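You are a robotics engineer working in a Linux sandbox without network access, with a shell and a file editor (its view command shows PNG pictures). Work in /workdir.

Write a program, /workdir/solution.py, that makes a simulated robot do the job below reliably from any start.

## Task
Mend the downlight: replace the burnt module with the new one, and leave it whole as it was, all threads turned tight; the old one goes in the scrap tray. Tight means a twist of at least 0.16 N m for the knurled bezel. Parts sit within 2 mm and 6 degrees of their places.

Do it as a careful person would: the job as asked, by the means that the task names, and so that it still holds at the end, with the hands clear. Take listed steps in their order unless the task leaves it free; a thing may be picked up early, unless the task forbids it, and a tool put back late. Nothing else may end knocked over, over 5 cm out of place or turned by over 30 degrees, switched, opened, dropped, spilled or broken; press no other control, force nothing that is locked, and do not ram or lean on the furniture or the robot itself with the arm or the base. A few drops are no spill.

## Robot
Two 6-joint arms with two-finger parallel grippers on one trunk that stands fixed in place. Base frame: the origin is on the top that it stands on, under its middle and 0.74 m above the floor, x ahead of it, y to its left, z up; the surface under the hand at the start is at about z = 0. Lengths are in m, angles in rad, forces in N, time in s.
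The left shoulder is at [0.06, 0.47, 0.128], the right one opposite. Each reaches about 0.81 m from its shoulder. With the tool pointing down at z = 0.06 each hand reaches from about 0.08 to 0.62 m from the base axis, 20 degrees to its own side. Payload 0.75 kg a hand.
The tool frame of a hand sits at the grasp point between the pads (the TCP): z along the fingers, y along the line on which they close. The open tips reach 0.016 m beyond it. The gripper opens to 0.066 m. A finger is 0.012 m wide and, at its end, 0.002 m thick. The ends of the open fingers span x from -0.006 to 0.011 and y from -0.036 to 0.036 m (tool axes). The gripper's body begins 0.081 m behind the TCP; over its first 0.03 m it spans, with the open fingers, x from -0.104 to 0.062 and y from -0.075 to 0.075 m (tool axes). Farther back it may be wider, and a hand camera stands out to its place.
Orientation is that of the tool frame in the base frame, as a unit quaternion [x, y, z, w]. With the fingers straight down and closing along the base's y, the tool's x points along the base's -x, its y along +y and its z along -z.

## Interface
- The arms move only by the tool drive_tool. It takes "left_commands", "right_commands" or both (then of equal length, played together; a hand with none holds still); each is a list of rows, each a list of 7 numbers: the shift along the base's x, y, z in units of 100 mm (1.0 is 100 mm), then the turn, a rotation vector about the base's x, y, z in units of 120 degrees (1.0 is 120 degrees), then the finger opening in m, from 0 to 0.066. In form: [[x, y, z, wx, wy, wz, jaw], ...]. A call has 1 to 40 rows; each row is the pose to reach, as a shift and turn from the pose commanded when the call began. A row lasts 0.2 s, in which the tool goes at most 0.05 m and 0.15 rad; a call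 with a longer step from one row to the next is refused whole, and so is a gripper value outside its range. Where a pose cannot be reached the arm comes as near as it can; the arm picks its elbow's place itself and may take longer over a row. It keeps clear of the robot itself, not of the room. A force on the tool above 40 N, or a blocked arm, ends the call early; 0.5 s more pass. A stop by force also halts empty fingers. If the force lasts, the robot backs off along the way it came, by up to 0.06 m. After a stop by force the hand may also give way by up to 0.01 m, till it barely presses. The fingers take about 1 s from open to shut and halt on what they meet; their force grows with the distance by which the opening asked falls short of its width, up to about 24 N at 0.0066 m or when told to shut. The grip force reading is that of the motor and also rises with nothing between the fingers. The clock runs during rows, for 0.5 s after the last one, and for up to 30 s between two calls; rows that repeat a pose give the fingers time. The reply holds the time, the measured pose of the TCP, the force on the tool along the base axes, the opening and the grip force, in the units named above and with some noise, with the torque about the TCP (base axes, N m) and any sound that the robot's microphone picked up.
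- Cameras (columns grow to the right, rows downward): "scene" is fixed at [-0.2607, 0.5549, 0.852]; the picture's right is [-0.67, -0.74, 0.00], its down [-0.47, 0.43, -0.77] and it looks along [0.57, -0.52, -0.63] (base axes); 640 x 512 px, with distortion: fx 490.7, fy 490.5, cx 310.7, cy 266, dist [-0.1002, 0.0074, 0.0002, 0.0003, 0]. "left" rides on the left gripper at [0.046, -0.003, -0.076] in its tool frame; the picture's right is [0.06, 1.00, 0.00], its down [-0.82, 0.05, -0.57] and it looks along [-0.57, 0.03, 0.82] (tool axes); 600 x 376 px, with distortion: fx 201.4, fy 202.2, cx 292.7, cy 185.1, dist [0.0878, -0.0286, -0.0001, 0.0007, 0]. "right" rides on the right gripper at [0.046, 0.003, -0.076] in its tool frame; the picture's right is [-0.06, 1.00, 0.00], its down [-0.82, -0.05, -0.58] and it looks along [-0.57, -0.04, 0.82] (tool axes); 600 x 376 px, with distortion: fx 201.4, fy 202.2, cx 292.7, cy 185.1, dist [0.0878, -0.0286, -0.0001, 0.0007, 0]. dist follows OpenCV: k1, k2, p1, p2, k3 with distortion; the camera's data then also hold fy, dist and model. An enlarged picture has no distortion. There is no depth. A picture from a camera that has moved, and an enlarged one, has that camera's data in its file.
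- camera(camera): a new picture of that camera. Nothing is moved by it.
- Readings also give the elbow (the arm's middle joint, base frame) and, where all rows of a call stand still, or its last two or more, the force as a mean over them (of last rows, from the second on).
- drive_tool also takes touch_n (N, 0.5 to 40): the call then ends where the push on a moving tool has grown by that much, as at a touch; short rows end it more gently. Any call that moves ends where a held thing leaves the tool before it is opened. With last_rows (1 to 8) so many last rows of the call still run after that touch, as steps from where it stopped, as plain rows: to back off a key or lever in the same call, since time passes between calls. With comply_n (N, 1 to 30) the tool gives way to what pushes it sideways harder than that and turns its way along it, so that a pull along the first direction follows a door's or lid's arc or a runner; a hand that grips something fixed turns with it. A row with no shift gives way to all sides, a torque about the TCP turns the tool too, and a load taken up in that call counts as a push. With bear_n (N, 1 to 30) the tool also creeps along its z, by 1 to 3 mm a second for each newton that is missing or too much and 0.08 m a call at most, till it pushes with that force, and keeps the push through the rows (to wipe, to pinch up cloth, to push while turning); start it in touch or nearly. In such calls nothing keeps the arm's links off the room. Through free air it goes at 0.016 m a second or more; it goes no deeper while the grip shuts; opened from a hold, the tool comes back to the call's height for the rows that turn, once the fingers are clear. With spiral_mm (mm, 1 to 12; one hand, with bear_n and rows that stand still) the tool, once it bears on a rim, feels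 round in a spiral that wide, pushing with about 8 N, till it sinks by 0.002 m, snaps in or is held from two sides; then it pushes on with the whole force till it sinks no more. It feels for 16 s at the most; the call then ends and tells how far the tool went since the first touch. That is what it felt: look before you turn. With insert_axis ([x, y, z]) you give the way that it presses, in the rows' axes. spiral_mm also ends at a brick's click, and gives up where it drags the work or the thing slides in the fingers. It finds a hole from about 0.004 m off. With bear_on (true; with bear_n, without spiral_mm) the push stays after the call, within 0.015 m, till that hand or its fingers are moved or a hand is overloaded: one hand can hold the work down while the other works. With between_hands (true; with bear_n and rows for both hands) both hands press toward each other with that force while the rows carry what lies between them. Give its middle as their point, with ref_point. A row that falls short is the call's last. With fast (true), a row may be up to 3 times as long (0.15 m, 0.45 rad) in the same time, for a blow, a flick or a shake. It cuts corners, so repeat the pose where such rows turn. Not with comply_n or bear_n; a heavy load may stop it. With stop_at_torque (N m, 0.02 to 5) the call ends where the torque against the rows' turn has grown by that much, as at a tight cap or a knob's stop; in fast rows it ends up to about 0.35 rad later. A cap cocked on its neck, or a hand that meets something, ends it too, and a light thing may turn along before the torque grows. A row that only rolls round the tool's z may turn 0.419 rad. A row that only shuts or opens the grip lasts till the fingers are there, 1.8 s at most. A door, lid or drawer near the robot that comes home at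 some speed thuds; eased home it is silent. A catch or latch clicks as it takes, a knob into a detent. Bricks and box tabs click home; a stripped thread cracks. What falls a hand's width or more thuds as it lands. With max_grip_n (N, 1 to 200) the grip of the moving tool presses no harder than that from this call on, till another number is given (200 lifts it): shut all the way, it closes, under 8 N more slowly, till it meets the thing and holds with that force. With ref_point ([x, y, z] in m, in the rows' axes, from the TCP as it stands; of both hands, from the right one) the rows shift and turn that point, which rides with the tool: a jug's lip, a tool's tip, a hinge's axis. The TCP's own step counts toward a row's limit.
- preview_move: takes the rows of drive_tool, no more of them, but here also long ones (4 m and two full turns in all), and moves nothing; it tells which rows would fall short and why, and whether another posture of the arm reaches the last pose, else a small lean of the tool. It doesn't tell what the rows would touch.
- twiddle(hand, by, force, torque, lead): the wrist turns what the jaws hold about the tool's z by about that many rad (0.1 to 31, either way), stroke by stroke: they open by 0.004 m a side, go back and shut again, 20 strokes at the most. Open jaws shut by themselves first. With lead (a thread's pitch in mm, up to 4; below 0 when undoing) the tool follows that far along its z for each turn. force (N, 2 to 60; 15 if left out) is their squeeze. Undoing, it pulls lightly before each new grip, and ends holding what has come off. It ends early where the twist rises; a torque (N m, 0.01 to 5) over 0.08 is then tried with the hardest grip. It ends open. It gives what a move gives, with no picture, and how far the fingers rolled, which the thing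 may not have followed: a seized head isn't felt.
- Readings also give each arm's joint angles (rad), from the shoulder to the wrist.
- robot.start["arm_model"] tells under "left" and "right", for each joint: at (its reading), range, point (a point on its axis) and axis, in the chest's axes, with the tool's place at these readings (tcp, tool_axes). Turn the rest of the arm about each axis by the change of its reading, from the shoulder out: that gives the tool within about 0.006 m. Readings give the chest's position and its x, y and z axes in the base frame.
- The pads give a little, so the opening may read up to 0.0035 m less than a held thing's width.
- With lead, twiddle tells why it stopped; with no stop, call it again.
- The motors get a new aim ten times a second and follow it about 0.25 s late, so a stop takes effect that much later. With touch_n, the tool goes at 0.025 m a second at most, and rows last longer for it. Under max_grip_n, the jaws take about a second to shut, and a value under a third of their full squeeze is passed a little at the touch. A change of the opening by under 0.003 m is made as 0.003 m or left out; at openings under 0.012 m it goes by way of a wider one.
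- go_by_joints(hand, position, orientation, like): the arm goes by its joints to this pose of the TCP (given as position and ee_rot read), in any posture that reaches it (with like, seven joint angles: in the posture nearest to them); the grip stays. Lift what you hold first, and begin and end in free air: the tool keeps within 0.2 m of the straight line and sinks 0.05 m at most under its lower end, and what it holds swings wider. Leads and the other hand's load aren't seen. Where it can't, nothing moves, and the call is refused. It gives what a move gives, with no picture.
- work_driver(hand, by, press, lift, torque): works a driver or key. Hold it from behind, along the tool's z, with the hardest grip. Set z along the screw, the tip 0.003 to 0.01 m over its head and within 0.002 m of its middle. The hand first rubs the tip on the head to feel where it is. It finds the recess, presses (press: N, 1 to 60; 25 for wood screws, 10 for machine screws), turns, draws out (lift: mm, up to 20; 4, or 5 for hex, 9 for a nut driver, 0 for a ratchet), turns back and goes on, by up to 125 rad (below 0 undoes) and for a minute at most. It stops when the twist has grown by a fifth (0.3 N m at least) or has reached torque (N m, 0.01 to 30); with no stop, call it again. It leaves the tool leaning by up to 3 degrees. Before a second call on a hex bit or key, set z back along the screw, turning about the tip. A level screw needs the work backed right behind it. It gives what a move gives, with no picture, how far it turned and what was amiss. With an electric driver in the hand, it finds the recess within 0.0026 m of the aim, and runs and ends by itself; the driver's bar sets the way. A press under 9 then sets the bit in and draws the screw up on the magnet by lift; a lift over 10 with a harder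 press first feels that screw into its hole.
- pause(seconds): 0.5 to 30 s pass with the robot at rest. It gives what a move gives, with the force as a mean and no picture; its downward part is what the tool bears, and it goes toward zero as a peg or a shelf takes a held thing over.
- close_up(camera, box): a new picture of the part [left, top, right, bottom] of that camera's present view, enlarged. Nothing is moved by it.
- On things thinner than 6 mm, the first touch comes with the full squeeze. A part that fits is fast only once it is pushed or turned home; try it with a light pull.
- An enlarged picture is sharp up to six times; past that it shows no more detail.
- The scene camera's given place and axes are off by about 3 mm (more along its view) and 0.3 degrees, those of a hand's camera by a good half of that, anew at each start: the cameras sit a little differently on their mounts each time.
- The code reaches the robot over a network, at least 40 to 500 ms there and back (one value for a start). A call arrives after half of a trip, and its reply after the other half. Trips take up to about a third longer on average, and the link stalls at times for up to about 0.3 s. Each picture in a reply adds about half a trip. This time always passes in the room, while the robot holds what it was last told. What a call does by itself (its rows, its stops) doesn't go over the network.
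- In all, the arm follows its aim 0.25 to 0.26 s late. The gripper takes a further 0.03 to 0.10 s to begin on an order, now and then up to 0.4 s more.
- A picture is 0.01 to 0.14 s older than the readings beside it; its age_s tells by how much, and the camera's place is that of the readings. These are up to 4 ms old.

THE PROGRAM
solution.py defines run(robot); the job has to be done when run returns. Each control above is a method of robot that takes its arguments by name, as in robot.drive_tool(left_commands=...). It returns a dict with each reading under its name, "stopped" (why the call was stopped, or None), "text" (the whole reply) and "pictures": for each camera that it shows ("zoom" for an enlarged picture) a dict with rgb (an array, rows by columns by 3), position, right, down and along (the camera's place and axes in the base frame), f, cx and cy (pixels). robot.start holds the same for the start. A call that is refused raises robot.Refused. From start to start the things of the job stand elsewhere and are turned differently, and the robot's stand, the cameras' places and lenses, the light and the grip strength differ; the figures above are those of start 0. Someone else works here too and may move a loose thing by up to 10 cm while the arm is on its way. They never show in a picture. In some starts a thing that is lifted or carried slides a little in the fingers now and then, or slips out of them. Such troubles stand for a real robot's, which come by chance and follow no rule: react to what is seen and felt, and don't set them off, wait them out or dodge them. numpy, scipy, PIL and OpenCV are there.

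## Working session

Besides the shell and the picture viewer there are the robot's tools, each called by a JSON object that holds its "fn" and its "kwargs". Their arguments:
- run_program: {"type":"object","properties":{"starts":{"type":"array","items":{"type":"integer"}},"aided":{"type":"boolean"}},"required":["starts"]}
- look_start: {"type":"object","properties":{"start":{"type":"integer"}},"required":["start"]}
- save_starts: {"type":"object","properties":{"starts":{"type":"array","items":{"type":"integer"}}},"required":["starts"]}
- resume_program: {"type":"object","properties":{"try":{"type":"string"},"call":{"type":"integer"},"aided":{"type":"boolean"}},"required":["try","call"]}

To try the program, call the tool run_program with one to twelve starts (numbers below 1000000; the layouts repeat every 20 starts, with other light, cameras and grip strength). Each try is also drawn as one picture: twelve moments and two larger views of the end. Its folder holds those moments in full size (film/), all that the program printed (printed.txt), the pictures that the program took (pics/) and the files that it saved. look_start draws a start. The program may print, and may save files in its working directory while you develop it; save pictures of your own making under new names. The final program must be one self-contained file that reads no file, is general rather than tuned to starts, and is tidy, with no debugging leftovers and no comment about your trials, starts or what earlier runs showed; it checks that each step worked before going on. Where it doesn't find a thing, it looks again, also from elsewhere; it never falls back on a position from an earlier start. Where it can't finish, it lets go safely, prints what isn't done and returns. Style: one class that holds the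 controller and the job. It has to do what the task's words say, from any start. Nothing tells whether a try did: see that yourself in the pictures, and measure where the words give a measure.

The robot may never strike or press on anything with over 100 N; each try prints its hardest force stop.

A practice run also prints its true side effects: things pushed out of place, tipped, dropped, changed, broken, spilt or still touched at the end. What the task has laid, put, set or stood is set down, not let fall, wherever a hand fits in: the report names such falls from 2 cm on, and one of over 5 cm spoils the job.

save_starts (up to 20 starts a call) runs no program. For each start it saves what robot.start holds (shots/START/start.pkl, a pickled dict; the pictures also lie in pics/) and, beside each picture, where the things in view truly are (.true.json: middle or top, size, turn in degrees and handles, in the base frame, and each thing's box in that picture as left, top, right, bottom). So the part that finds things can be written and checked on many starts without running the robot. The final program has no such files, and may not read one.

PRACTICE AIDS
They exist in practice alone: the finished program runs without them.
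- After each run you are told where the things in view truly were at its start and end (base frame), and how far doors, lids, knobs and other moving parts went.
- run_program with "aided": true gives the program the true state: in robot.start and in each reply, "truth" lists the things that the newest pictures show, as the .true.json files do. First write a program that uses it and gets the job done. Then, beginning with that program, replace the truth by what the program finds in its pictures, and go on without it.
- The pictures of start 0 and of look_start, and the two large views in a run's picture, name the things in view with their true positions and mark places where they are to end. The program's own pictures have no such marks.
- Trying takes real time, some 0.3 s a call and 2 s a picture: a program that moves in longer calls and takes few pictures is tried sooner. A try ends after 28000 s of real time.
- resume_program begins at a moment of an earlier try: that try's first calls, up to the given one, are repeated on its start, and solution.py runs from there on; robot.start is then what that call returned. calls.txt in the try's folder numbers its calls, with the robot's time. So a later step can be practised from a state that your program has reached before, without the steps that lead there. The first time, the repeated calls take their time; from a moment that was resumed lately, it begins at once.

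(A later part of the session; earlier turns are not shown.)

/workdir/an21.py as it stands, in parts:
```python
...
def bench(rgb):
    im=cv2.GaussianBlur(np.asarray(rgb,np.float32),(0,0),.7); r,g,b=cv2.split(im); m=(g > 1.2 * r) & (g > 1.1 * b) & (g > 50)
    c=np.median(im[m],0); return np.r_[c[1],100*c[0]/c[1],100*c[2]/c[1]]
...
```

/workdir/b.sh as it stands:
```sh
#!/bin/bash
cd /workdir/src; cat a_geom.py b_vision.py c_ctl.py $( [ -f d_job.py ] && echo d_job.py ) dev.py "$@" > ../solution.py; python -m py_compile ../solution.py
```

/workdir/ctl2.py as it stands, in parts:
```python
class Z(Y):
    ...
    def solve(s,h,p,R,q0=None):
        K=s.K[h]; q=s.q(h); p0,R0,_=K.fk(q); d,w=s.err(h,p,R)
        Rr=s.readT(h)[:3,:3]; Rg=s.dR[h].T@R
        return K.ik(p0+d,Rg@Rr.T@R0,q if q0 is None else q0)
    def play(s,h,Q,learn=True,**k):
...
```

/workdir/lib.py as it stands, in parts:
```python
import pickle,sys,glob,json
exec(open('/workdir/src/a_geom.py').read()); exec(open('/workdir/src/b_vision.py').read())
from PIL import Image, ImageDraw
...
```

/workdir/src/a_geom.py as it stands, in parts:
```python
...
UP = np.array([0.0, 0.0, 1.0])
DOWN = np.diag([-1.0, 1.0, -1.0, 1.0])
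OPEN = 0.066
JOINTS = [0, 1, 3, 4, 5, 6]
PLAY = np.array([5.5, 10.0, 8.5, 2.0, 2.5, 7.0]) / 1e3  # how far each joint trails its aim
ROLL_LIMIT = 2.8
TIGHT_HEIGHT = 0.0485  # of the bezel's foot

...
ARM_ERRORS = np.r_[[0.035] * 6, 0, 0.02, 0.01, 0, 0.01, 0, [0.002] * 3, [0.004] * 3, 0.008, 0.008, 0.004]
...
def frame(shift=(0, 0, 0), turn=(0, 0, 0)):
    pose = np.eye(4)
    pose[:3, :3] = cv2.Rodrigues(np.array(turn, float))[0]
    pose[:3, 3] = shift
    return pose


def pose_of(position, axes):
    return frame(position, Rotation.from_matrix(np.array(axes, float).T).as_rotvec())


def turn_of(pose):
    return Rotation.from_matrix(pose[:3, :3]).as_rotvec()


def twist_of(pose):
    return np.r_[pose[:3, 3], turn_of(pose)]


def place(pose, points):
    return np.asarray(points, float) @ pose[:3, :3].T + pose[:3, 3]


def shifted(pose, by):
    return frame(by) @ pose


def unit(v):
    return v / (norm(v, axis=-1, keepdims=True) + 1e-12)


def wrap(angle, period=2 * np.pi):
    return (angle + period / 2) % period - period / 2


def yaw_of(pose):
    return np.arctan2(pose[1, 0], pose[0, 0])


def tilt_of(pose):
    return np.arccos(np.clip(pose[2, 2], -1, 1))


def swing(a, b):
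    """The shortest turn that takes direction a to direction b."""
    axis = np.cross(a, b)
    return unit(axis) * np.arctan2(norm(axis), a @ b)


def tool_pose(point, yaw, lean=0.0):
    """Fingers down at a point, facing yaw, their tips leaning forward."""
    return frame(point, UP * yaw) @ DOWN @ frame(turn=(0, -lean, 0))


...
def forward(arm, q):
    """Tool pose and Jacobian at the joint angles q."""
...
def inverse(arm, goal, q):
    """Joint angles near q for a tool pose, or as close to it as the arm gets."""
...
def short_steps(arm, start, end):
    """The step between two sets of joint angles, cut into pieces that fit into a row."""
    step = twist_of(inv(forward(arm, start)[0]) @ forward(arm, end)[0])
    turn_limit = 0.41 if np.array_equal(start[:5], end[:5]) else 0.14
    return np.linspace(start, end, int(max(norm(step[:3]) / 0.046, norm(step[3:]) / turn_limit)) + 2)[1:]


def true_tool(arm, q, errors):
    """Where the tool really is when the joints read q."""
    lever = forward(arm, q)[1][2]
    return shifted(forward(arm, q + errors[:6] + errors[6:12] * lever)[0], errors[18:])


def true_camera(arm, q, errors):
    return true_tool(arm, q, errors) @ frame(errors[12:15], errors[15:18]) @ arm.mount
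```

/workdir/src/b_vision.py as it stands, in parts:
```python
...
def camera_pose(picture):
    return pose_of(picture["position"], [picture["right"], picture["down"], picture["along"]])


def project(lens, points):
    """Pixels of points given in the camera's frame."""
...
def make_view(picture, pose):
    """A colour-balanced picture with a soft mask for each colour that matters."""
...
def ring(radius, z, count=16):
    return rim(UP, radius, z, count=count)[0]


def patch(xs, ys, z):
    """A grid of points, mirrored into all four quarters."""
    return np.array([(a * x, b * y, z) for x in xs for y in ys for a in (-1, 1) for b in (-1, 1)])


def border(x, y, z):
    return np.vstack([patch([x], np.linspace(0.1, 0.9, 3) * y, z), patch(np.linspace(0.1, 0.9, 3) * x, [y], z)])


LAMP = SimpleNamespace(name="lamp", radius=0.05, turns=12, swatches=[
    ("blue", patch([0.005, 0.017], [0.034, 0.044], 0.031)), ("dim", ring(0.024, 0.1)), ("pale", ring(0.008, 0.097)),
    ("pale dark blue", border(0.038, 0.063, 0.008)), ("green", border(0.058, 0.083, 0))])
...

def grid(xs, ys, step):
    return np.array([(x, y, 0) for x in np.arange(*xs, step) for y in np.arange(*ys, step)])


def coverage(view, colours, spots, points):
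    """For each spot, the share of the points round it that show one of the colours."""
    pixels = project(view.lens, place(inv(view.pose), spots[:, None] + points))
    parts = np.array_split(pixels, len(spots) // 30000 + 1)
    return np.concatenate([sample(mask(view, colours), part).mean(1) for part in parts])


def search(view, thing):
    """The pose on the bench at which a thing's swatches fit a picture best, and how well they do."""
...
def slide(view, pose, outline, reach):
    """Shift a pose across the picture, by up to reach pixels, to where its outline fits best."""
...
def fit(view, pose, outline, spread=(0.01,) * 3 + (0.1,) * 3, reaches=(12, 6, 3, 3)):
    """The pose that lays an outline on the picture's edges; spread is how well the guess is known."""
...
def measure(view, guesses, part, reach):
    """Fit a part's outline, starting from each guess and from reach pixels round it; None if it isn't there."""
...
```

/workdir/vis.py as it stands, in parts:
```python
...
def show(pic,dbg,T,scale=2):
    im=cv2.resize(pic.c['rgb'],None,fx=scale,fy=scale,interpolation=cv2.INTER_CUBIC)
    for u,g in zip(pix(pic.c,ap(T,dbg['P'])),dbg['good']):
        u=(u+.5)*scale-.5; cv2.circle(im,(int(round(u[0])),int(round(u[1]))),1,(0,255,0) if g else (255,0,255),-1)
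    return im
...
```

```bash
cd /workdir; python - <<'E'
p='src/b_vision.py'; s=open(p).read()
a=s.index("LAMP = SimpleNamespace"); b=s.index("def grid(")
s=s[:a]+'''LAMP = SimpleNamespace(name="lamp", radius=0.05, turns=12, sure=0.3, swatches=[
    ("blue", patch([0.005, 0.017], [0.034, 0.044], 0.031)), ("dim", ring(0.024, 0.1)), ("pale", ring(0.008, 0.097)),
    ("pale dark blue", border(0.038, 0.063, 0.008)), ("green", border(0.058, 0.083, 0))])
TRAY = SimpleNamespace(name="scrap tray", radius=0.08, height=0.035, turns=12, sure=0.3, swatches=[
    ("red", border(0.044, 0.059, 0.004)), ("red dark brown", border(0.055, 0.07, 0.035)),
    ("red dark brown", border(0.05, 0.065, 0.025)), ("green pale dark blue", border(0.066, 0.081, 0.035))])

# hold: height of the finger pads on a part; entry and seat: heights of its foot as it meets the lamp and at home.
BEZEL = SimpleNamespace(
    name="bezel", radius=0.0287, height=0.0515, hold=0.027, entry=0.097, seat=0.053, turns=1, sure=0.5,
    outline=bezel_outline,
    swatches=[("dim", ring(0.024, 0.0515)), ("dim", ring(0.024, 0.008)), ("green", ring(0.046, 0.026)),
              ("green", ring(0.055, 0.026))])
LENS = SimpleNamespace(
    name="lens with its reflector", radius=0.0225, height=0.026, hold=0.01, entry=0.0755, seat=0.071, turns=1,
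    sure=0.55, outline=lens_outline,
    swatches=[("pale", ring(0.004, 0.026)), ("pale", ring(0.018, 0.026)), ("green", ring(0.029, 0.023)),
              ("green", ring(0.033, 0.023))])
BURNT = SimpleNamespace(
    name="burnt module", radius=0.0205, height=0.015, hold=0.0085, entry=0.068, seat=0.06, turns=1, sure=0.4,
    outline=burnt_outline,
    swatches=[("brown", ring(0.016, 0.011)), ("dark pale", ring(0.004, 0.015)), ("green red", ring(0.032, 0.008))])
NEW = SimpleNamespace(
    name="new module", radius=0.0205, height=0.015, hold=0.0085, entry=0.068, seat=0.06, turns=1, sure=0.45,
    outline=new_outline,
    swatches=[("yellow brown", ring(0.004, 0.015)), ("pale", ring(0.016, 0.011)), ("green", ring(0.032, 0.008))])


'''+s[b:]
open(p,'w').write(s)

p='src/a_geom.py'; s=open(p).read()
s=s.replace('''def tilt_of(''','''def heading_of(tool):
    """The way a hand faces: at right angles to the line on which it closes."""
    return np.arctan2(-tool[0, 1], tool[1, 1])


def tilt_of(''')
s=s.replace('''def tool_pose(point, yaw, lean=0.0):
    """Fingers down at a point, facing yaw, their tips leaning forward."""
    return frame(point, UP * yaw) @ DOWN @ frame(turn=(0, -lean, 0))
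''','''def tool_pose(point, heading, lean=0.0):
    """Fingers down with their pads at a point, their tips leaning forward."""
    return frame(point, UP * heading) @ DOWN @ frame(turn=(0, -lean, 0)) @ frame(-PADS)


def apart(a, b):
    """The level distance between points."""
    return norm((a - b)[..., :2], axis=-1)
''')
s=s.replace("OPEN = 0.066\n","OPEN = 0.066\nPADS = np.array([0.0, 0.0, 0.012])  # the place in the tool's frame where parts are held\nLEAN = 0.25\nREACH = 0.575  # level, from the shoulder\n")
open(p,'w').write(s)
E
cat > src/c_ctl.py <<'E'


class Mender:
    """Drives both arms and does the job. A step that goes wrong raises RuntimeError."""

    def __init__(self, robot):
        self.robot = robot
        self.state = dict(robot.start)
        self.lenses = dict(robot.start["pictures"])
        self.arms = {side: self.make_arm(side) for side in ("left", "right")}
        self.worker = None  # the arm that works at the lamp
        self.jig = None
        self.stack = [BURNT, LENS, BEZEL]  # what sits on the lamp, from the bottom up
        self.loose = {}  # by name: each thing on the bench, and its pose

    # ------------------------------------------------------------ readings

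    def make_arm(self, side):
        model = self.state["arm_model"][side]
        chest = pose_of(self.state["chest position"], self.state["chest axes"])
        arm = SimpleNamespace(
            side=side, zero=np.array(model["at"])[JOINTS], limits=np.array(model["range"])[JOINTS],
            points=place(chest, np.array(model["point"])[JOINTS]),
            axes=unit(np.array(model["axis"])[JOINTS] @ chest[:3, :3].T),
            tool=chest @ pose_of(model["tcp"], model["tool_axes"]),
            errors=np.zeros(len(ARM_ERRORS)), doubt=np.diag(ARM_ERRORS ** 2), slack=np.zeros(6),
            jaw=OPEN, part=None, held=None)
        arm.shoulder, arm.q = arm.points[1], arm.zero.copy()
        arm.mount = inv(arm.tool) @ camera_pose(self.lenses[side])
        arm.aim = inverse(arm, tool_pose(place(arm.tool, PADS) + 0.008 * UP, heading_of(arm.tool)), arm.q)
        return arm

    def ask(self, control, **arguments):
        try:
            reply = getattr(self.robot, control)(**arguments)
        except self.robot.Refused as refusal:
            raise RuntimeError(f"the robot refused: {refusal}") from refusal
        self.state.update(reply)
        for side, arm in self.arms.items():
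            if side + "_position" in reply:
                pose = frame(reply[side + "_position"], Rotation.from_quat(reply[side + "_ee_rot"]).as_rotvec())
                arm.q = inverse(arm, pose, np.array(reply[side + "_joint angles"])[JOINTS])
        return reply

    def hand(self, arm):
        return true_tool(arm, arm.q, arm.errors)

    def other(self, arm):
        return self.arms["left" if arm.side == "right" else "right"]

    def push(self, arm):
        """The upward force on a hand."""
        return self.state[arm.side + "_contact_force"][2]

    def holds(self, arm, part):
        return arm.jaw == 0 and abs(self.state[arm.side + "_grip_width"] - 2 * part.radius + 0.0015) < 0.004

    def bearing(self, arm, point):
        return np.arctan2(point[1] - arm.shoulder[1], point[0] - arm.shoulder[0])

    def joints_for(self, arm, pose, near=None):
        """The joint readings at which the tool truly has this pose."""
        q = near
        if near is None:
            bearing = self.bearing(arm, pose[:3, 3])
            q = np.array([bearing, 0.1, 1.7, 0, 1.3, wrap(bearing - heading_of(pose))])
        q = inverse(arm, shifted(pose, -arm.errors[18:]), q)
        return q - arm.errors[:6] - arm.errors[6:12] * forward(arm, q)[1][2]

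    # ------------------------------------------------------------ moving

    def drive(self, arm, aims, **options):
        """Play joint aims as rows, keeping track of the aim and of each joint's slack; tells if a stop ended it."""
        aims = [aim for a, b in zip([arm.aim, *aims], aims) for aim in short_steps(arm, a, b)]
        for first in range(0, len(aims), 40):
            path, before = np.array([arm.aim, *aims[first:first + 40]]), arm.q
            start, *poses = (forward(arm, aim)[0] for aim in path)
            rows = [[*(pose - start)[:3, 3] * 10, *turn_of(pose @ inv(start)) / np.radians(120), arm.jaw]
                    for pose in poses]
            reply = self.ask("drive_tool", **{arm.side + "_commands": np.array(rows).tolist()}, **options)
            moved = arm.q - before
            if reply["stopped"]:
                path = np.concatenate([np.linspace(a, b, 20) for a, b in zip(path, path[1:])])
                path = path[:norm(path - (arm.aim + moved), axis=1).argmin() + 1]
            if len(rows) == 1:
                slack = np.clip(arm.slack + path[-1] - arm.aim - moved, -PLAY, PLAY)
                arm.slack = np.where(np.abs(moved) > 0.003, np.sign(moved) * PLAY, slack)
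            else:
                for step in np.diff(path, axis=0):
                    arm.slack = np.clip(arm.slack + step, -PLAY, PLAY)
            arm.aim = path[-1]
            if reply["stopped"]:
                if not options:
                    raise RuntimeError(reply["stopped"])
                return True
        return False

    def follow(self, arm, path):
        """Lead the joints along a path, with each aim ahead of its joint by the joint's play."""
        aims, slack, last = [], arm.slack, arm.q
        for q in path:
            slack, last = np.clip(slack + 4 * (q - last), -PLAY, PLAY), q
            aims.append(arm.aim + q - arm.q + slack - arm.slack)
        self.drive(arm, aims)

    def travel(self, arm, goal, height=None):
        """Go straight to a tool pose; height, if given, tells how high to be at each point of the way."""
        start, end = self.hand(arm), self.joints_for(arm, goal)
        shift, tilt = (goal - start)[:3, 3], swing(start[:3, 2], goal[:3, 2])
        swept = max(norm(tilt), abs(end[0] - arm.q[0])) + abs(end[5] - arm.q[5])
        count = int(max(norm(shift) / (0.02 if arm.part else 0.03), swept / 0.11)) + 1
        path, q = [], arm.q
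        for share in np.arange(1, count + 1) / count:
            pose = frame(turn=tilt * share) @ start
            pose[:3, 3] = start[:3, 3] + shift * share
            if height:
                pose[2, 3] = height(pose[:3, 3])
            q = self.joints_for(arm, pose, q)
            path.append(np.r_[q[:5], arm.q[5] + (end[5] - arm.q[5]) * share])
        self.follow(arm, path)

    def obstacles(self):
        """Middle, radius and height of each thing that is known to stand on the bench."""
        things = [(pose[:3, 3], thing.radius, thing.height) for thing, pose in self.loose.values()]
        if self.jig is not None:
            top = self.stack[-1].seat + self.stack[-1].height if self.stack else NEW.entry
            things += [(self.jig[:3, 3], 0.03, top), (self.jig[:3, 3], 0.055, 0.035)]
        return things

    def hop(self, arm, goal):
        """Go to a tool pose, rising over whatever stands in the way."""
        ends = self.hand(arm)[:3, 3], goal[:3, 3]
        below, least = (norm(arm.held[:3, 3]), 0.02) if arm.part else (0.018, 0.065)

        def height(point):
            over = [top + 0.015 - max(0, apart(point, middle) - radius - 0.045)
                    for middle, radius, top in self.obstacles()]
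            return max(below + max(least, *over), *(end[2] - apart(point, end) for end in ends))

        if apart(*ends) > 0.015:
            if height(ends[0]) > ends[0][2] + 0.003:
                self.rise(arm, height(ends[0]) - ends[0][2])
            self.travel(arm, goal, height)
            if height(ends[1]) < ends[1][2] + 0.003:
                return
        self.travel(arm, goal)

    def rise(self, arm, by):
        self.travel(arm, shifted(self.hand(arm), UP * by))

    def rest(self, arm):
        """Take a hand out of the way, to its own side."""
        goal = tool_pose((0.27, arm.shoulder[1], 0.26), 0)
        if apart(self.hand(arm)[:3, 3], goal[:3, 3]) > 0.05:
            if self.hand(arm)[2, 3] < 0.14:
                self.rise(arm, 0.15 - self.hand(arm)[2, 3])
            self.travel(arm, goal)

    def nudge(self, arm, shift, point=PADS):
        """Shift a point that rides with the tool by a little, allowing for the play in the joints."""
        pose, jac = forward(arm, arm.q)
        effect = jac[:3] - np.cross(pose[:3, :3] @ point, jac[3:].T).T
        aim, aim_jac = forward(arm, arm.aim)
        share = np.linalg.solve(aim_jac, np.eye(6)[:, :3])
        free = -0.8 * (PLAY + arm.slack), 0.8 * (PLAY - arm.slack)
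        order = np.zeros(3)
        for gain in [1] + [0.8] * 7:
            turns = share @ order
            order = order + gain * (shift - effect @ (turns - np.clip(turns, *free)))
        order *= min(1, 0.04 / (norm(order) + 1e-9))
        self.drive(arm, [inverse(arm, shifted(aim, order), arm.aim)])

    def settle(self, arm, goal, point=PADS, within=0.0005):
        """Nudge a point of the tool until it is at a goal."""
        for _ in range(12):
            error = goal - place(self.hand(arm), point)
            if norm(error[:2]) < within and abs(error[2]) < 0.001:
                return
            self.nudge(arm, error * (0.8, 0.8, 0.6 if abs(error[2]) > 0.001 else 0), point)
        if norm(goal - place(self.hand(arm), point)) > 0.004:
            raise RuntimeError("the hand does not get to its place")

    def creep(self, arm, goal, point=PADS, pace=0.004):
        """Take a point of the tool up or down the vertical through a goal until it is there or meets something.

        Tells how far short it is."""
        here = place(self.hand(arm), point)
        way, free = np.sign(goal[2] - here[2]), np.inf
        for _ in range(40):
            step = min(pace, way * (goal[2] - here[2]))
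            if step < 0.0006:
                break
            self.nudge(arm, np.r_[(goal - here)[:2], way * step], point)
            before, here = here, place(self.hand(arm), point)
            stalled, against = way * (here - before)[2] < 0.6 * step, -way * self.push(arm)
            if against - free > (5 if stalled else 10):
                break
            if not stalled or free == np.inf:
                free = against
        return way * (goal[2] - here[2])

    def roll(self, arm, angle, pace=0.4, **options):
        """Turn the last joint alone; a positive angle screws a thread in."""
        count = int(abs(angle) / pace) + 1
        return self.drive(arm, [arm.aim + np.eye(6)[5] * angle * k / count for k in range(1, count + 1)], **options)

    def grip(self, arm, opening):
        arm.jaw = opening
        self.drive(arm, [arm.aim])

    # ------------------------------------------------------------ looking

    def look(self, camera, centre=None, radius=0.0):
        """A view from a camera: the whole picture, or enlarged round a ball."""
        lens, arm = self.lenses[camera], self.arms.get(camera)
        if centre is None:
            picture = self.ask("camera", camera=camera)["pictures"][camera]
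        else:
            pose = true_camera(arm, arm.q, arm.errors) if arm else camera_pose(lens)
            corners = place(inv(pose), centre) + radius * np.vstack([np.eye(3), -np.eye(3)])
            pixels, size = project(lens, corners), np.array(np.shape(lens["rgb"])[1::-1])
            half = size * np.clip((np.ptp(pixels, axis=0) / size).max(), 1 / 6, 1) / 2
            middle = np.clip((pixels.min(0) + pixels.max(0)) / 2, half, size - half)
            box = np.r_[middle - half, middle + half].round().astype(int).tolist()
            picture = self.ask("close_up", camera=camera, box=box)["pictures"]["zoom"]
        pose = camera_pose(picture)
        if arm:
            arm.q = inverse(arm, pose @ inv(arm.mount), arm.q)
            pose = true_camera(arm, arm.q, arm.errors)
        return make_view(picture, pose)

    def correct(self, arm, view, found, known, leeway):
        """Correct an arm's model by a thing that it sees, whose pose is known within some leeway.

        Gives the thing's pose as the corrected arm sees it, or None if the two don't agree."""
        seen = inv(view.pose) @ found.pose

        def misfit(errors):
            return twist_of(inv(true_camera(arm, arm.q, errors) @ seen) @ known)

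        errors, noise = arm.errors, 2 * found.spread + np.diag(np.square(leeway))
        for _ in range(3):
            miss = misfit(errors)
            jac = np.stack([(misfit(errors + 1e-5 * e) - miss) / 1e-5 for e in np.eye(len(errors))], 1)
            weight, miss = inv(jac @ arm.doubt @ jac.T + noise), miss + jac @ (arm.errors - errors)
            gain = arm.doubt @ jac.T @ weight
            errors = arm.errors - gain @ miss
        if miss @ weight @ miss > 80:
            return None
        arm.errors, arm.doubt = errors, arm.doubt - gain @ jac @ arm.doubt
        return true_camera(arm, arm.q, errors) @ seen

    def spy(self, thing, cameras):
        """A thing's rough pose from the first of some cameras that shows it plainly."""
        for camera in cameras:
            score, pose = search(self.look(camera), thing)
            if score > thing.sure:
                return pose
        return None

    def find(self, thing, cameras=("scene", "left", "right")):
        """Look for a thing on the bench, and go on looking from other places if it doesn't show."""
        pose = self.spy(thing, cameras)
        for x, y in ((0.27, 0.3), (0.27, 0.12), (0.2, 0.45)):
            for arm in self.arms.values():
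                if pose is None and not arm.part and not self.other(arm).part:
                    self.rest(self.other(arm))
                    self.rest(arm)
                    pose = self.spy(thing, ["scene"])
                    if pose is None:
                        self.travel(arm, tool_pose((x, y * np.sign(arm.shoulder[1]), 0.24), 0, -0.2))
                        pose = self.spy(thing, [arm.side])
        if pose is None:
            raise RuntimeError(f"the {thing.name} is nowhere to be seen")
        if thing is not LAMP:
            self.loose[thing.name] = thing, pose
        return pose

    def inspect(self, arm, part, guess, margin=0.014):
        """A close look at a part that should be near a pose."""
        middle = place(guess, UP * part.height / 2)
        view = self.look(arm.side, middle, np.hypot(part.radius, part.height / 2) + margin)
        pitches = (frame(middle, self.hand(arm)[:3, 1] * pitch) @ frame(-middle) for pitch in (0, 0.15, -0.15))
        return view, measure(view, [pitch @ guess for pitch in pitches], part, 70)

    def check_hold(self, arm):
        """Measure how the part lies in the hand."""
        for _ in range(2):
            if not self.holds(arm, arm.part):
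                break
            _, found = self.inspect(arm, arm.part, self.hand(arm) @ arm.held, 0.007)
            if found:
                arm.held = inv(self.hand(arm)) @ found.pose
                return
        raise RuntimeError(f"the {arm.part.name} is not in the hand as it should be")

    def on_lamp(self, arm, part, height=None):
        """A part's pose in the jig's frame, if it is seen there."""
        guess = self.jig @ frame(UP * (height or part.seat), UP * np.pi / 2)
        _, found = self.inspect(arm, part, guess, 0.007)
        return inv(self.jig) @ found.pose if found else None
E
cat > src/d_job.py <<'E'

    # ------------------------------------------------------------ getting ready

    def survey(self):
        """Find the things, and choose the arm that works at the lamp."""
        rough = self.find(LAMP)
        view = self.look("scene", rough[:3, 3] + 0.04 * UP, 0.1)
        found = fit(view, slide(view, rough, lamp_outline, 60), lamp_outline, (0.02, 0.02, 0.02, 1e-4, 1e-4, 0.15),
                    (20, 12, 6, 3))
        self.jig = frame(rough[:3, 3], UP * yaw_of(found.pose if found.share > 0.4 else rough))
        self.worker = self.arms["left" if rough[1, 3] > -0.025 else "right"]
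        self.rest(self.other(self.worker))

    def sight_jig(self, arm, outline, rough=False):
        """Correct an arm's model by a look at the jig."""
        view = self.look(arm.side, self.jig[:3, 3] + 0.04 * UP, 0.09 if rough else 0.065)
        pose = slide(view, self.jig, outline, 70) if rough else self.jig
        found = fit(view, pose, outline, reaches=(20, 12, 6, 3, 3) if rough else (8, 4, 3))
        if found.share < 0.5 or found.count < 100:
            return False
        return self.correct(arm, view, found, self.jig, [1e-4] * 3 + [1e-3] * 3) is not None

    def calibrate(self):
        """Learn the working arm's errors by looking at the jig from several sides."""
        arm, middle = self.worker, self.jig[:3, 3]
        bearing, sightings = self.bearing(arm, middle), 0
        for heading, lean, offset in 2 * [
                (0, 0.2, (-0.02, 0, 0.16)), (0, 0.3, (0, 0, 0.125)), (0.8, 0.4, (-0.05, -0.05, 0.14)),
                (-0.8, 0.4, (-0.05, 0.05, 0.14)), (-2, 0, (0, 0, 0.125)), (2, 0, (0, 0, 0.125)), (0, 0, (0, 0, 0.125))]:
            margin = 0 if sightings else 0.01
            self.travel(arm, tool_pose(place(frame(middle + margin * UP, UP * bearing), offset), bearing + heading, lean))
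            if (sightings and self.sight_jig(arm, lamp_outline)) or self.sight_jig(arm, lamp_outline, rough=True):
                sightings += 1
            if sightings >= 6 and heading == lean == 0:
                return
        raise RuntimeError("the hand's camera does not make out the jig")

    # ------------------------------------------------------------ taking and setting down

    def free_spot(self, arm, relay):
        """A bare place on the bench near the lamp; for a relay, one that both arms reach."""
        spots, middle = grid((0.13, 0.4), (-0.35, 0.35), 0.01), self.jig[:3, 3]
        cost = apart(spots, middle) + 0.3 * (1 - coverage(self.look("scene"), "green", spots, np.vstack(
            [ring(0.02, 0), ring(0.05, 0)])))
        limits = [apart(spots, middle) - 0.13, middle[0] - 0.02 - spots[:, 0], apart(spots, np.zeros(3)) - 0.17]
        limits += [apart(spots, pose[:3, 3]) - thing.radius - 0.07 for thing, pose in self.loose.values()]
        for user in self.arms.values() if relay else [arm]:
            limits += [REACH - 0.02 - apart(spots, user.shoulder), apart(spots, user.shoulder) - 0.24]
        if not relay:
            cost += 0.5 * np.maximum(0, REACH - apart(spots, self.other(arm).shoulder))
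        return spots[(cost - 30 * np.minimum(0, limits).sum(0)).argmin()]

    def pin_turn(self, pose):
        """The least turn that brings a module's holes in line with the pins."""
        return wrap(yaw_of(self.jig) + np.pi / 2 - yaw_of(pose), np.pi)

    def best_heading(self, arm, part, view, pose):
        """The way to face when taking a part: with room for the fingers, and easy to seat from."""
        point, bearing = pose[:3, 3], self.bearing(arm, pose[:3, 3])
        headings = bearing + np.linspace(-1.9, 1.9, 39)
        cost = 0.1 * (headings - bearing) ** 2
        cost += 30 * np.maximum(0, apart(point, arm.shoulder) - REACH + 0.02 - 0.06 * np.cos(headings - bearing))
        if part is NEW and arm is self.worker:
            cost += 0.5 * wrap(headings + self.pin_turn(pose) - self.bearing(arm, self.jig[:3, 3]), np.pi) ** 2
        fingers = patch([0.005, 0.012], part.radius + np.array([0.009, 0.014, 0.019]), 0.005)
        for k, heading in enumerate(headings):
            room = place(frame(turn=UP * heading), fingers)
            cost[k] += 4 * max(0, coverage(view, "pale blue red", point[None], room)[0] - 0.05)
        return headings[cost.argmin()]

    def approach(self, arm, part):
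        """Hover over a part on the bench, following it if it has been moved; gives its pose and the way to face."""
        pose = self.loose[part.name][1]
        heading = self.bearing(arm, pose[:3, 3])
        for attempt in range(6):
            point = pose[:3, 3] * (1, 1, 0)
            if apart(point, arm.shoulder) > REACH + 0.04:
                raise RuntimeError(f"the {part.name} is out of reach")
            self.hop(arm, tool_pose(point + UP * max(0.072, part.height + 0.022), heading, LEAN))
            view, found = self.inspect(arm, part, pose, 0.022)
            upright = found and frame(found.pose[:3, 3] * (1, 1, 0), UP * yaw_of(found.pose))
            pose = found and self.correct(arm, view, found, upright, (1, 1, 4e-4, 4e-3, 4e-3, 1))
            if pose is None:
                del self.loose[part.name]
                pose = self.find(part, (arm.side, "scene"))
                continue
            self.loose[part.name] = part, pose
            better = self.best_heading(arm, part, view, found.pose) if attempt < 3 else heading
            if apart(pose[:3, 3], point) < 0.012 and abs(better - heading) < 0.35:
                return pose, better
            heading = better
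        raise RuntimeError(f"the {part.name} cannot be made out from close by")

    def grasp(self, arm, part, pose, heading):
        """Come down round a part and shut the fingers on it."""
        goal = place(pose, UP * part.hold)
        self.travel(arm, tool_pose(goal + UP * (part.height - part.hold + 0.012), heading, LEAN))
        if self.creep(arm, goal, pace=0.007) > 0.003:
            raise RuntimeError(f"the fingers meet something on their way to the {part.name}")
        self.settle(arm, goal, within=0.0008)
        self.grip(arm, 0)
        if not self.holds(arm, part):
            raise RuntimeError(f"the fingers missed the {part.name}")
        arm.part, arm.held = part, inv(self.hand(arm)) @ pose

    def take_from_bench(self, arm, part):
        arm.jaw = min(OPEN, 2 * part.radius + 0.017)
        pose, heading = self.approach(arm, part)
        self.grasp(arm, part, frame(pose[:3, 3] * (1, 1, 0), UP * yaw_of(pose)), heading)
        del self.loose[part.name]
        self.check_hold(arm)
        self.rise(arm, 0.02)

    def take_from_lamp(self, arm, part):
        middle = self.jig[:3, 3]
        arm.jaw, bearing = OPEN, self.bearing(arm, middle)
        self.hop(arm, tool_pose(middle + UP * (part.seat + part.height + 0.022), bearing, LEAN))
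        seen = self.on_lamp(arm, part)
        if seen is None:
            raise RuntimeError(f"the {part.name} is not seen on the lamp")
        self.grasp(arm, part, self.jig @ seen, bearing)
        foot = arm.held[:3, 3]
        clear = place(self.hand(arm), foot) * (1, 1, 0) + UP * (part.entry + 0.005)
        if self.creep(arm, clear, foot) > 0.004:
            self.creep(arm, self.jig[:3, 3] + UP * seen[2, 3], foot)
            self.let_go(arm)
            raise RuntimeError(f"the {part.name} does not come off the lamp")
        self.stack.remove(part)

    def carrying(self, arm, point, turn=0.0):
        """The tool pose that has the held part upright with its foot at a point, turned by an angle."""
        yaw = yaw_of(self.hand(arm) @ arm.held) + turn
        return frame(point, UP * yaw) @ inv(arm.held)

    def carry_to(self, arm, point, heading=None):
        """Carry the held part to a point, facing the given way or away from the shoulder."""
        heading = self.bearing(arm, point) if heading is None else heading
        self.hop(arm, self.carrying(arm, point, heading - heading_of(self.carrying(arm, point))))
        self.check_hold(arm)

    def let_go(self, arm):
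        """Open the fingers and rise clear of what they held."""
        part, arm.part = arm.part, None
        self.grip(arm, min(OPEN, 2 * part.radius + 0.014) if part else OPEN)
        pads = place(self.hand(arm), PADS)
        self.creep(arm, pads + UP * (part.height - part.hold + 0.006 if part else 0.02), pace=0.008)
        self.rise(arm, 0.016)

    def set_down(self, arm, point):
        """Lower the held part on to a level surface and let it go."""
        self.carry_to(arm, point + 0.014 * UP)
        if self.creep(arm, point - UP * (0 if arm is self.worker else 0.004), arm.held[:3, 3]) > 0.012:
            raise RuntimeError(f"something is in the way of the {arm.part.name}")
        part, pose = arm.part, self.hand(arm) @ arm.held
        self.let_go(arm)
        self.loose[part.name] = part, frame(pose[:3, 3] * (1, 1, 0), UP * yaw_of(pose))

    def scrap(self, arm):
        """Lay the held module in the tray."""
        for _ in range(4):
            tray = self.loose[TRAY.name][1]
            self.carry_to(arm, tray[:3, 3] + 0.06 * UP)
            if apart(self.find(TRAY, (arm.side, "scene"))[:3, 3], tray[:3, 3]) < 0.015:
                self.set_down(arm, self.loose[TRAY.name][1][:3, 3] + 0.004 * UP)
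                _, found = self.inspect(arm, BURNT, self.loose[BURNT.name][1])
                if not found:
                    raise RuntimeError("the burnt module is not seen in the tray")
                return
        raise RuntimeError("the scrap tray is not found under the hand")

    def seat(self, arm):
        """Put the held part in its place on the lamp."""
        part, middle = arm.part, self.jig[:3, 3]
        for offset in (0, 0, 0), (0, 0, 0), *ring(0.001, 0, 4):
            for _ in range(3):
                heading = self.bearing(arm, middle)
                if part is NEW:
                    fitting = self.carrying(arm, middle, self.pin_turn(self.hand(arm) @ arm.held))
                    heading += wrap(heading_of(fitting) - heading, np.pi)
                self.carry_to(arm, middle + UP * (part.entry + 0.016), heading)
                pose = self.hand(arm) @ arm.held
                if tilt_of(pose) < 0.02 and (part is not NEW or abs(self.pin_turn(pose)) < 0.02):
                    break
                self.rise(arm, 0.008)
            foot = arm.held[:3, 3]
            self.creep(arm, middle + offset + UP * (part.entry + 0.003), foot)
            self.settle(arm, middle + offset + UP * (part.entry + 0.003), foot, 0.0004)
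            if self.creep(arm, middle + offset + UP * part.seat, foot, 0.003) < 0.0022:
                break
            self.creep(arm, middle + UP * (part.entry + 0.008), foot)
            self.rise(arm, 0.015)
            self.check_hold(arm)
        else:
            raise RuntimeError(f"the {part.name} does not go home")
        self.stack.append(part)
        self.let_go(arm)
        seen = self.on_lamp(arm, part)
        if (seen is None or norm(seen[:2, 3]) > 0.0016 or abs(seen[2, 3] - part.seat) > 0.0013 or tilt_of(seen) > 0.05
                or (part is NEW and abs(self.pin_turn(self.jig @ seen)) > 0.08)):
            raise RuntimeError(f"the {part.name} does not sit right")

    def bring(self, part, goal):
        """Take a part to the bench, the tray or the lamp, by way of the other arm if need be."""
        for _ in range(8):
            arm = taker = self.worker
            try:
                if goal == "tray":
                    tray = self.loose[TRAY.name][1][:3, 3]
                    taker = min(self.arms.values(), key=lambda arm: apart(tray, arm.shoulder))
                holder = next((arm for arm in self.arms.values() if arm.part), None)
                if holder:
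                    arm = holder
                elif part in self.stack:
                    self.rest(self.other(arm))
                    self.take_from_lamp(arm, part)
                else:
                    pose = self.loose[part.name][1] if part.name in self.loose else self.find(part)
                    if goal == "bench":
                        return
                    arm = taker if apart(pose[:3, 3], taker.shoulder) < REACH else self.other(taker)
                    self.rest(self.other(arm))
                    self.take_from_bench(arm, part)
                if goal == "bench" or arm is not taker:
                    self.set_down(arm, self.free_spot(arm, relay=goal != "bench"))
                    continue
                return self.seat(arm) if goal == "lamp" else self.scrap(arm)
            except RuntimeError as trouble:
                print(f"{part.name}: {trouble}")
                self.recover(arm)
        raise RuntimeError(f"the {part.name} could not be brought to the {goal}")

    def recover(self, arm):
        """Get a hand back into free air after a mishap."""
        self.ask("pause", seconds=1)
        if arm.part and self.holds(arm, arm.part):
            self.rise(arm, 0.015)
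        else:
            arm.part = None
            self.let_go(arm)

    # ------------------------------------------------------------ the thread

    def clasp(self, arm, height, roll):
        """Take the bezel on the lamp with the hand upright and its last joint at an angle."""
        goal = self.jig[:3, 3] + UP * (height + BEZEL.hold)
        heading = self.bearing(arm, goal) - roll
        arm.jaw = OPEN
        if apart(place(self.hand(arm), PADS), goal) > 0.003 or place(self.hand(arm), PADS)[2] > goal[2] + 0.01:
            self.hop(arm, tool_pose(goal + 0.04 * UP, self.bearing(arm, goal)))
            self.roll(arm, roll - arm.q[5])
            self.travel(arm, tool_pose(goal + 0.03 * UP, heading))
            self.creep(arm, goal, pace=0.007)
        else:
            self.roll(arm, roll - arm.q[5])
            if tilt_of(self.hand(arm) @ DOWN) > 0.017:
                self.travel(arm, tool_pose(goal, heading))
        self.settle(arm, goal)
        self.grip(arm, 0)
        if not self.holds(arm, BEZEL):
            raise RuntimeError("the fingers missed the bezel")

    def bezel_height(self, arm, guess):
        for _ in range(3):
            seen = self.on_lamp(arm, BEZEL, guess)
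            if seen is not None:
                return seen[2, 3]
            self.roll(arm, -np.sign(arm.q[5]) * 0.8)
        raise RuntimeError("the bezel is not seen on the lamp")

    def unscrew(self):
        """Turn the bezel out until it stops rising."""
        arm, height = self.worker, TIGHT_HEIGHT
        for _ in range(8):
            self.clasp(arm, height, ROLL_LIMIT)
            self.roll(arm, -2 * ROLL_LIMIT, 0.2)
            self.grip(arm, OPEN)
            self.roll(arm, ROLL_LIMIT)
            before, height = height, self.bezel_height(arm, height + 0.001)
            if height > BEZEL.seat - 0.001 and height - before < 0.0009:
                self.let_go(arm)
                return
        raise RuntimeError("the bezel does not come loose")
E
cat > src/dev.py <<'E'

import pickle
from PIL import Image
np.set_printoptions(precision=2, suppress=True, linewidth=170)
PARTS={p.name:p for p in (LAMP,TRAY,BEZEL,LENS,BURNT,NEW)}
class Dev(Mender):
    def __init__(s, robot, load=None):
        s.log=[]; s.views=[]; s.n=0; s.depth=0
        if load:
            d=pickle.loads(__import__('base64').b64decode(load)); s.__dict__.update(d); s.robot=robot; s.state=dict(robot.start); s.depth=0
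            s.stack=[PARTS[n] for n in s.stack]; s.loose={n:(PARTS[n],p) for n,p in s.loose.items()}
            for a in s.arms.values(): a.part=a.part and PARTS[a.part]
            for k,l in s.lenses.items(): l['rgb']=np.zeros(l['rgb'],np.uint8)
            s.ask('pause',seconds=.5)
        else: super().__init__(robot)
    def p(s,*a): print(f'{s.n:3d} {s.state.get("clock",0):5.0f}'+'  '*s.depth,*a)
    def ask(s, control, **a):
        r=super().ask(control, **a); s.n+=1
        s.log.append((control,a,{k:v for k,v in r.items() if k not in('pictures','text')}))
        x=[l for l in r['text'].split('\n') if l and not l.startswith(('left','right','chest','clock')) and control in('drive_tool','pause')]
        if x: s.p('>>',x)
        return r
    def mark(s,name):
        import copy
        d={k:v for k,v in s.__dict__.items() if k not in('robot','state','log','views','stack','loose','arms','worker')}
        d['arms']={k:SimpleNamespace(**{**vars(a),'part':a.part and a.part.name}) for k,a in s.arms.items()}; d['worker']=s.worker and d['arms'][s.worker.side]
        d['stack']=[p.name for p in s.stack]; d['loose']={n:p for n,(_,p) in s.loose.items()}
        d['lenses']={k:{**l,'rgb':np.shape(l['rgb'])} for k,l in s.lenses.items()}
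        open(f'mark_{name}.txt','w').write(__import__('base64').b64encode(pickle.dumps(d)).decode()); s.p('MARK',name,'call',s.n)
    def look(s,camera,centre=None,radius=0.):
        v=super().look(camera,centre,radius); s.views.append(dict(n=s.n,tag=camera,pic={k:x for k,x in v.lens.items() if k!='rgb'},pose=v.pose,jig=s.jig)); return v
    def inspect(s,arm,part,guess,margin=.014):
        v,f=super().inspect(arm,part,guess,margin); s.views[-1].update(part=part.name,guess=guess,found=f and f.pose)
        s.p('inspect',part.name,None if not f else f'share {f.share:.2f} n {f.count} at {(f.pose[:3,3]-s.jig[:3,3])*1e3} tilt {np.degrees(f.pose[:2,2])} yaw {np.degrees(yaw_of(f.pose)):.1f} d {(f.pose-guess)[:3,3]*1e3}'); return v,f
    def correct(s,arm,view,found,known,leeway):
        h=s.hand(arm); r=super().correct(arm,view,found,known,leeway); s.p('correct',r is not None,f'share {found.share:.2f} n {found.count}',twist_of(inv(h)@s.hand(arm))*1e3); return r
    def spy(s,thing,cameras):
        r=super().spy(thing,cameras); s.p('spy',thing.name,cameras,None if r is None else (r[:2,3]*1e3,round(np.degrees(yaw_of(r))))); return r
    def nudge(s,arm,shift,point=PADS):
        super().nudge(arm,shift,point); s.say(arm,'. %5.1f'%(shift[2]*1e3),point)
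    def grip(s,arm,o): super().grip(arm,o); s.say(arm,'grip')
    def roll(s,arm,angle,pace=.4,**o): r=super().roll(arm,angle,pace,**o); s.say(arm,'roll %.2f'%angle); return r
    def travel(s,arm,goal,height=None): super().travel(arm,goal,height); s.say(arm,'travel err %s'%((s.hand(arm)-goal)[:3,3]*1e3).round(1))
    def say(s,arm,t='',point=PADS):
        T=s.hand(arm); h=arm.side; P=T@arm.held if arm.part else T
        s.p(t,h[0],((place(T,point)-(0 if s.jig is None else s.jig[:3,3]))*1e3).round(1),'tilt',np.degrees(P[:2,2]).round(1),'q6 %.2f'%arm.q[5],'F',s.state[h+'_contact_force'],'M',s.state[h+'_ft_torque'],'w',s.state[h+'_grip_width'])
    def save(s): pickle.dump(s.log,open('log.pkl','wb')); pickle.dump(s.views,open('views.pkl','wb'))
def traced(name):
    def f(s,*a,**k):
        s.p(name.upper(),*[getattr(x,'name',None) or getattr(x,'side',None) or (x if isinstance(x,(str,float)) else x*1e3 if np.shape(x)==(3,) else '') for x in a]); s.depth+=1
        try: return getattr(Mender,name)(s,*a,**k)
        finally: s.depth-=1
    setattr(Dev,name,f)
for n_ in 'survey calibrate approach grasp take_from_bench take_from_lamp let_go set_down scrap seat bring recover clasp unscrew tighten find rest settle creep'.split(): traced(n_)
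E
cat > src/x4.py <<'E'
def run(robot):
    s=Dev(robot)
    try:
        s.survey(); s.p('jig',s.jig[:3,3],np.degrees(yaw_of(s.jig))); s.find(TRAY); s.find(NEW); s.calibrate(); s.mark('cal')
        s.unscrew(); s.mark('free')
        for k,(p,g) in enumerate([(BEZEL,'bench'),(LENS,'bench'),(BURNT,'tray'),(NEW,'lamp'),(LENS,'lamp'),(BEZEL,'lamp')]):
            s.bring(p,g); s.mark(f's{k}')
    finally: s.save()
E
./b.sh x4.py
```

```text
(no output)
```

{"fn": "run_program", "kwargs": {"starts": [0]}}

```text
start 0: the program ran to its end; ended at 342 s after 330 calls; force stops 0; side effects: none; picture: runs/021_start0/film.png
truly, at the start (base frame, m): new module middle [0.236, -0.304, 0.008], turned 68.0 degrees; frosted lens middle [0.367, -0.15, 0.091], turned -90.0 degrees; knurled bezel middle [0.367, -0.15, 0.074], turned -90.0 degrees; scrap tray top [0.357, 0.135, 0.004], turned -87.0 degrees; leaflet middle [0.551, -0.249, 0.133], turned -87.0 degrees; screw holder middle [0.267, 0.71, 0.008], turned -90.0 degrees; scrap tray middle [0.357, 0.135, 0.018], turned -87.0 degrees
truly, at the end (base frame, m): frosted lens middle [0.367, -0.15, 0.091], turned -89.0 degrees; knurled bezel middle [0.367, -0.15, 0.079], turned 107.0 degrees; burnt module middle [0.369, 0.122, 0.012], turned -61.0 degrees; scrap tray top [0.357, 0.135, 0.004], turned -87.0 degrees; leaflet middle [0.551, -0.249, 0.133], turned -87.0 degrees; scrap tray middle [0.357, 0.135, 0.018], turned -87.0 degrees; screw holder middle [0.267, 0.71, 0.008], turned -90.0 degrees
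] w 0.0556
311   327       .  -3.0 r [ 0.3  0.4 77.4] tilt [-0.5 -0.5] q6 0.00 F [0.7, 0.1, 0.6] M [-0.05, 0.02, 0.04] w 0.0556
312   328       .  -3.0 r [-0.1 -0.1 75.3] tilt [-0.6 -0.5] q6 0.01 F [-0.3, 0.2, -0.1] M [-0.09, 0.01, -0.04] w 0.0556
313   329       .  -3.0 r [ 0.1  0.4 72.2] tilt [-0.6 -0.5] q6 0.01 F [0.4, 1.0, 0.7] M [-0.05, 0.04, -0.03] w 0.0556
314   330       .  -3.0 r [-0.4 -0.3 69.1] tilt [-0.6 -0.5] q6 0.01 F [-0.2, 0.9, 0.8] M [-0.09, 0.06, -0.02] w 0.0556
315   331       .  -3.0 r [ 0.1 -0.4 65.7] tilt [-0.6 -0.5] q6 0.01 F [-1.5, 0.7, 0.6] M [-0.04, -0.01, -0.06] w 0.0556
316   332       .  -3.0 r [ 0.7  0.2 62.7] tilt [-0.5 -0.4] q6 0.00 F [0.9, -0.2, 0.8] M [-0.05, 0.01, 0.0] w 0.0556
317   332       .  -3.0 r [-0.1 -0.5 60. ] tilt [-0.6 -0.5] q6 0.00 F [1.7, 1.3, -0.3] M [-0.06, 0.06, 0.05] w 0.0556
318   333       .  -3.0 r [ 0.1  0.  56.9] tilt [-0.6 -0.5] q6 0.00 F [0.2, 0.0, 0.5] M [-0.02, 0.04, 0.03] w 0.0556
319   334       .  -3.0 r [-0.   0.4 53.8] tilt [-0.5 -0.5] q6 0.01 F [0.2, -0.2, 3.0] M [0.02, 0.12, 0.0] w 0.0556
320   335       .  -0.8 r [-0.   0.3 53.8] tilt [-0.5 -0.5] q6 0.01 F [0.1, -0.7, 5.6] M [0.0, 0.12, 0.04] w 0.0556
321   336       .  -0.8 r [-0.1  0.4 53.7] tilt [-0.5 -0.7] q6 0.00 F [-0.2, 0.5, 7.1] M [-0.03, 0.08, -0.04] w 0.0556
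322   336       .  -0.7 r [ 0.   0.4 53.7] tilt [-0.5 -0.6] q6 -0.00 F [-1.5, -1.4, 7.7] M [-0.08, 0.12, -0.02] w 0.0556
323   337       .  -0.7 r [ 0.   0.4 53.7] tilt [-0.5 -0.6] q6 -0.00 F [-1.9, -0.7, 8.3] M [-0.06, 0.09, -0.03] w 0.0556
323   337     LET_GO right
324   338       grip r [-1.5 -2.4 76.1] tilt [10.1 10. ] q6 0.00 F [-0.2, 0.2, 0.6] M [0.01, 0.0, -0.04] w 0.0655
324   338       CREEP right [ 367.23 -155.56  106.58]
325   339         .   8.0 r [-1.6 -2.6 84.6] tilt [9.2 9. ] q6 0.00 F [-1.9, -1.1, -0.8] M [0.0, 0.0, -0.04] w 0.0655
326   340         .   8.0 r [-1.9 -2.9 92.2] tilt [8.8 8.6] q6 0.00 F [0.8, 0.0, -2.0] M [0.03, 0.0, -0.01] w 0.0655
327   341         .   8.0 r [-1.1 -2.3 99.7] tilt [8.8 8.5] q6 0.00 F [-0.5, -0.1, -1.7] M [-0.01, 0.0, 0.01] w 0.0655
328   341         .   6.9 r [ -1.2  -3.  107.3] tilt [8.9 8.6] q6 0.00 F [0.8, 0.1, -1.3] M [0.02, -0.01, 0.06] w 0.0655
329   342       travel err [0.6 1.3 0.3] r [ -0.6  -1.7 123.6] tilt [9.  8.5] q6 0.01 F [0.4, -0.4, -2.4] M [0.03, -0.02, 0.08] w 0.0655
330   342     inspect bezel share 0.78 n 186 at [-0.16 -0.19 53.54] tilt [0.26 0.11] yaw 90.2 d [-0.16 -0.19  0.54]
330   342 MARK s5 call 330
```

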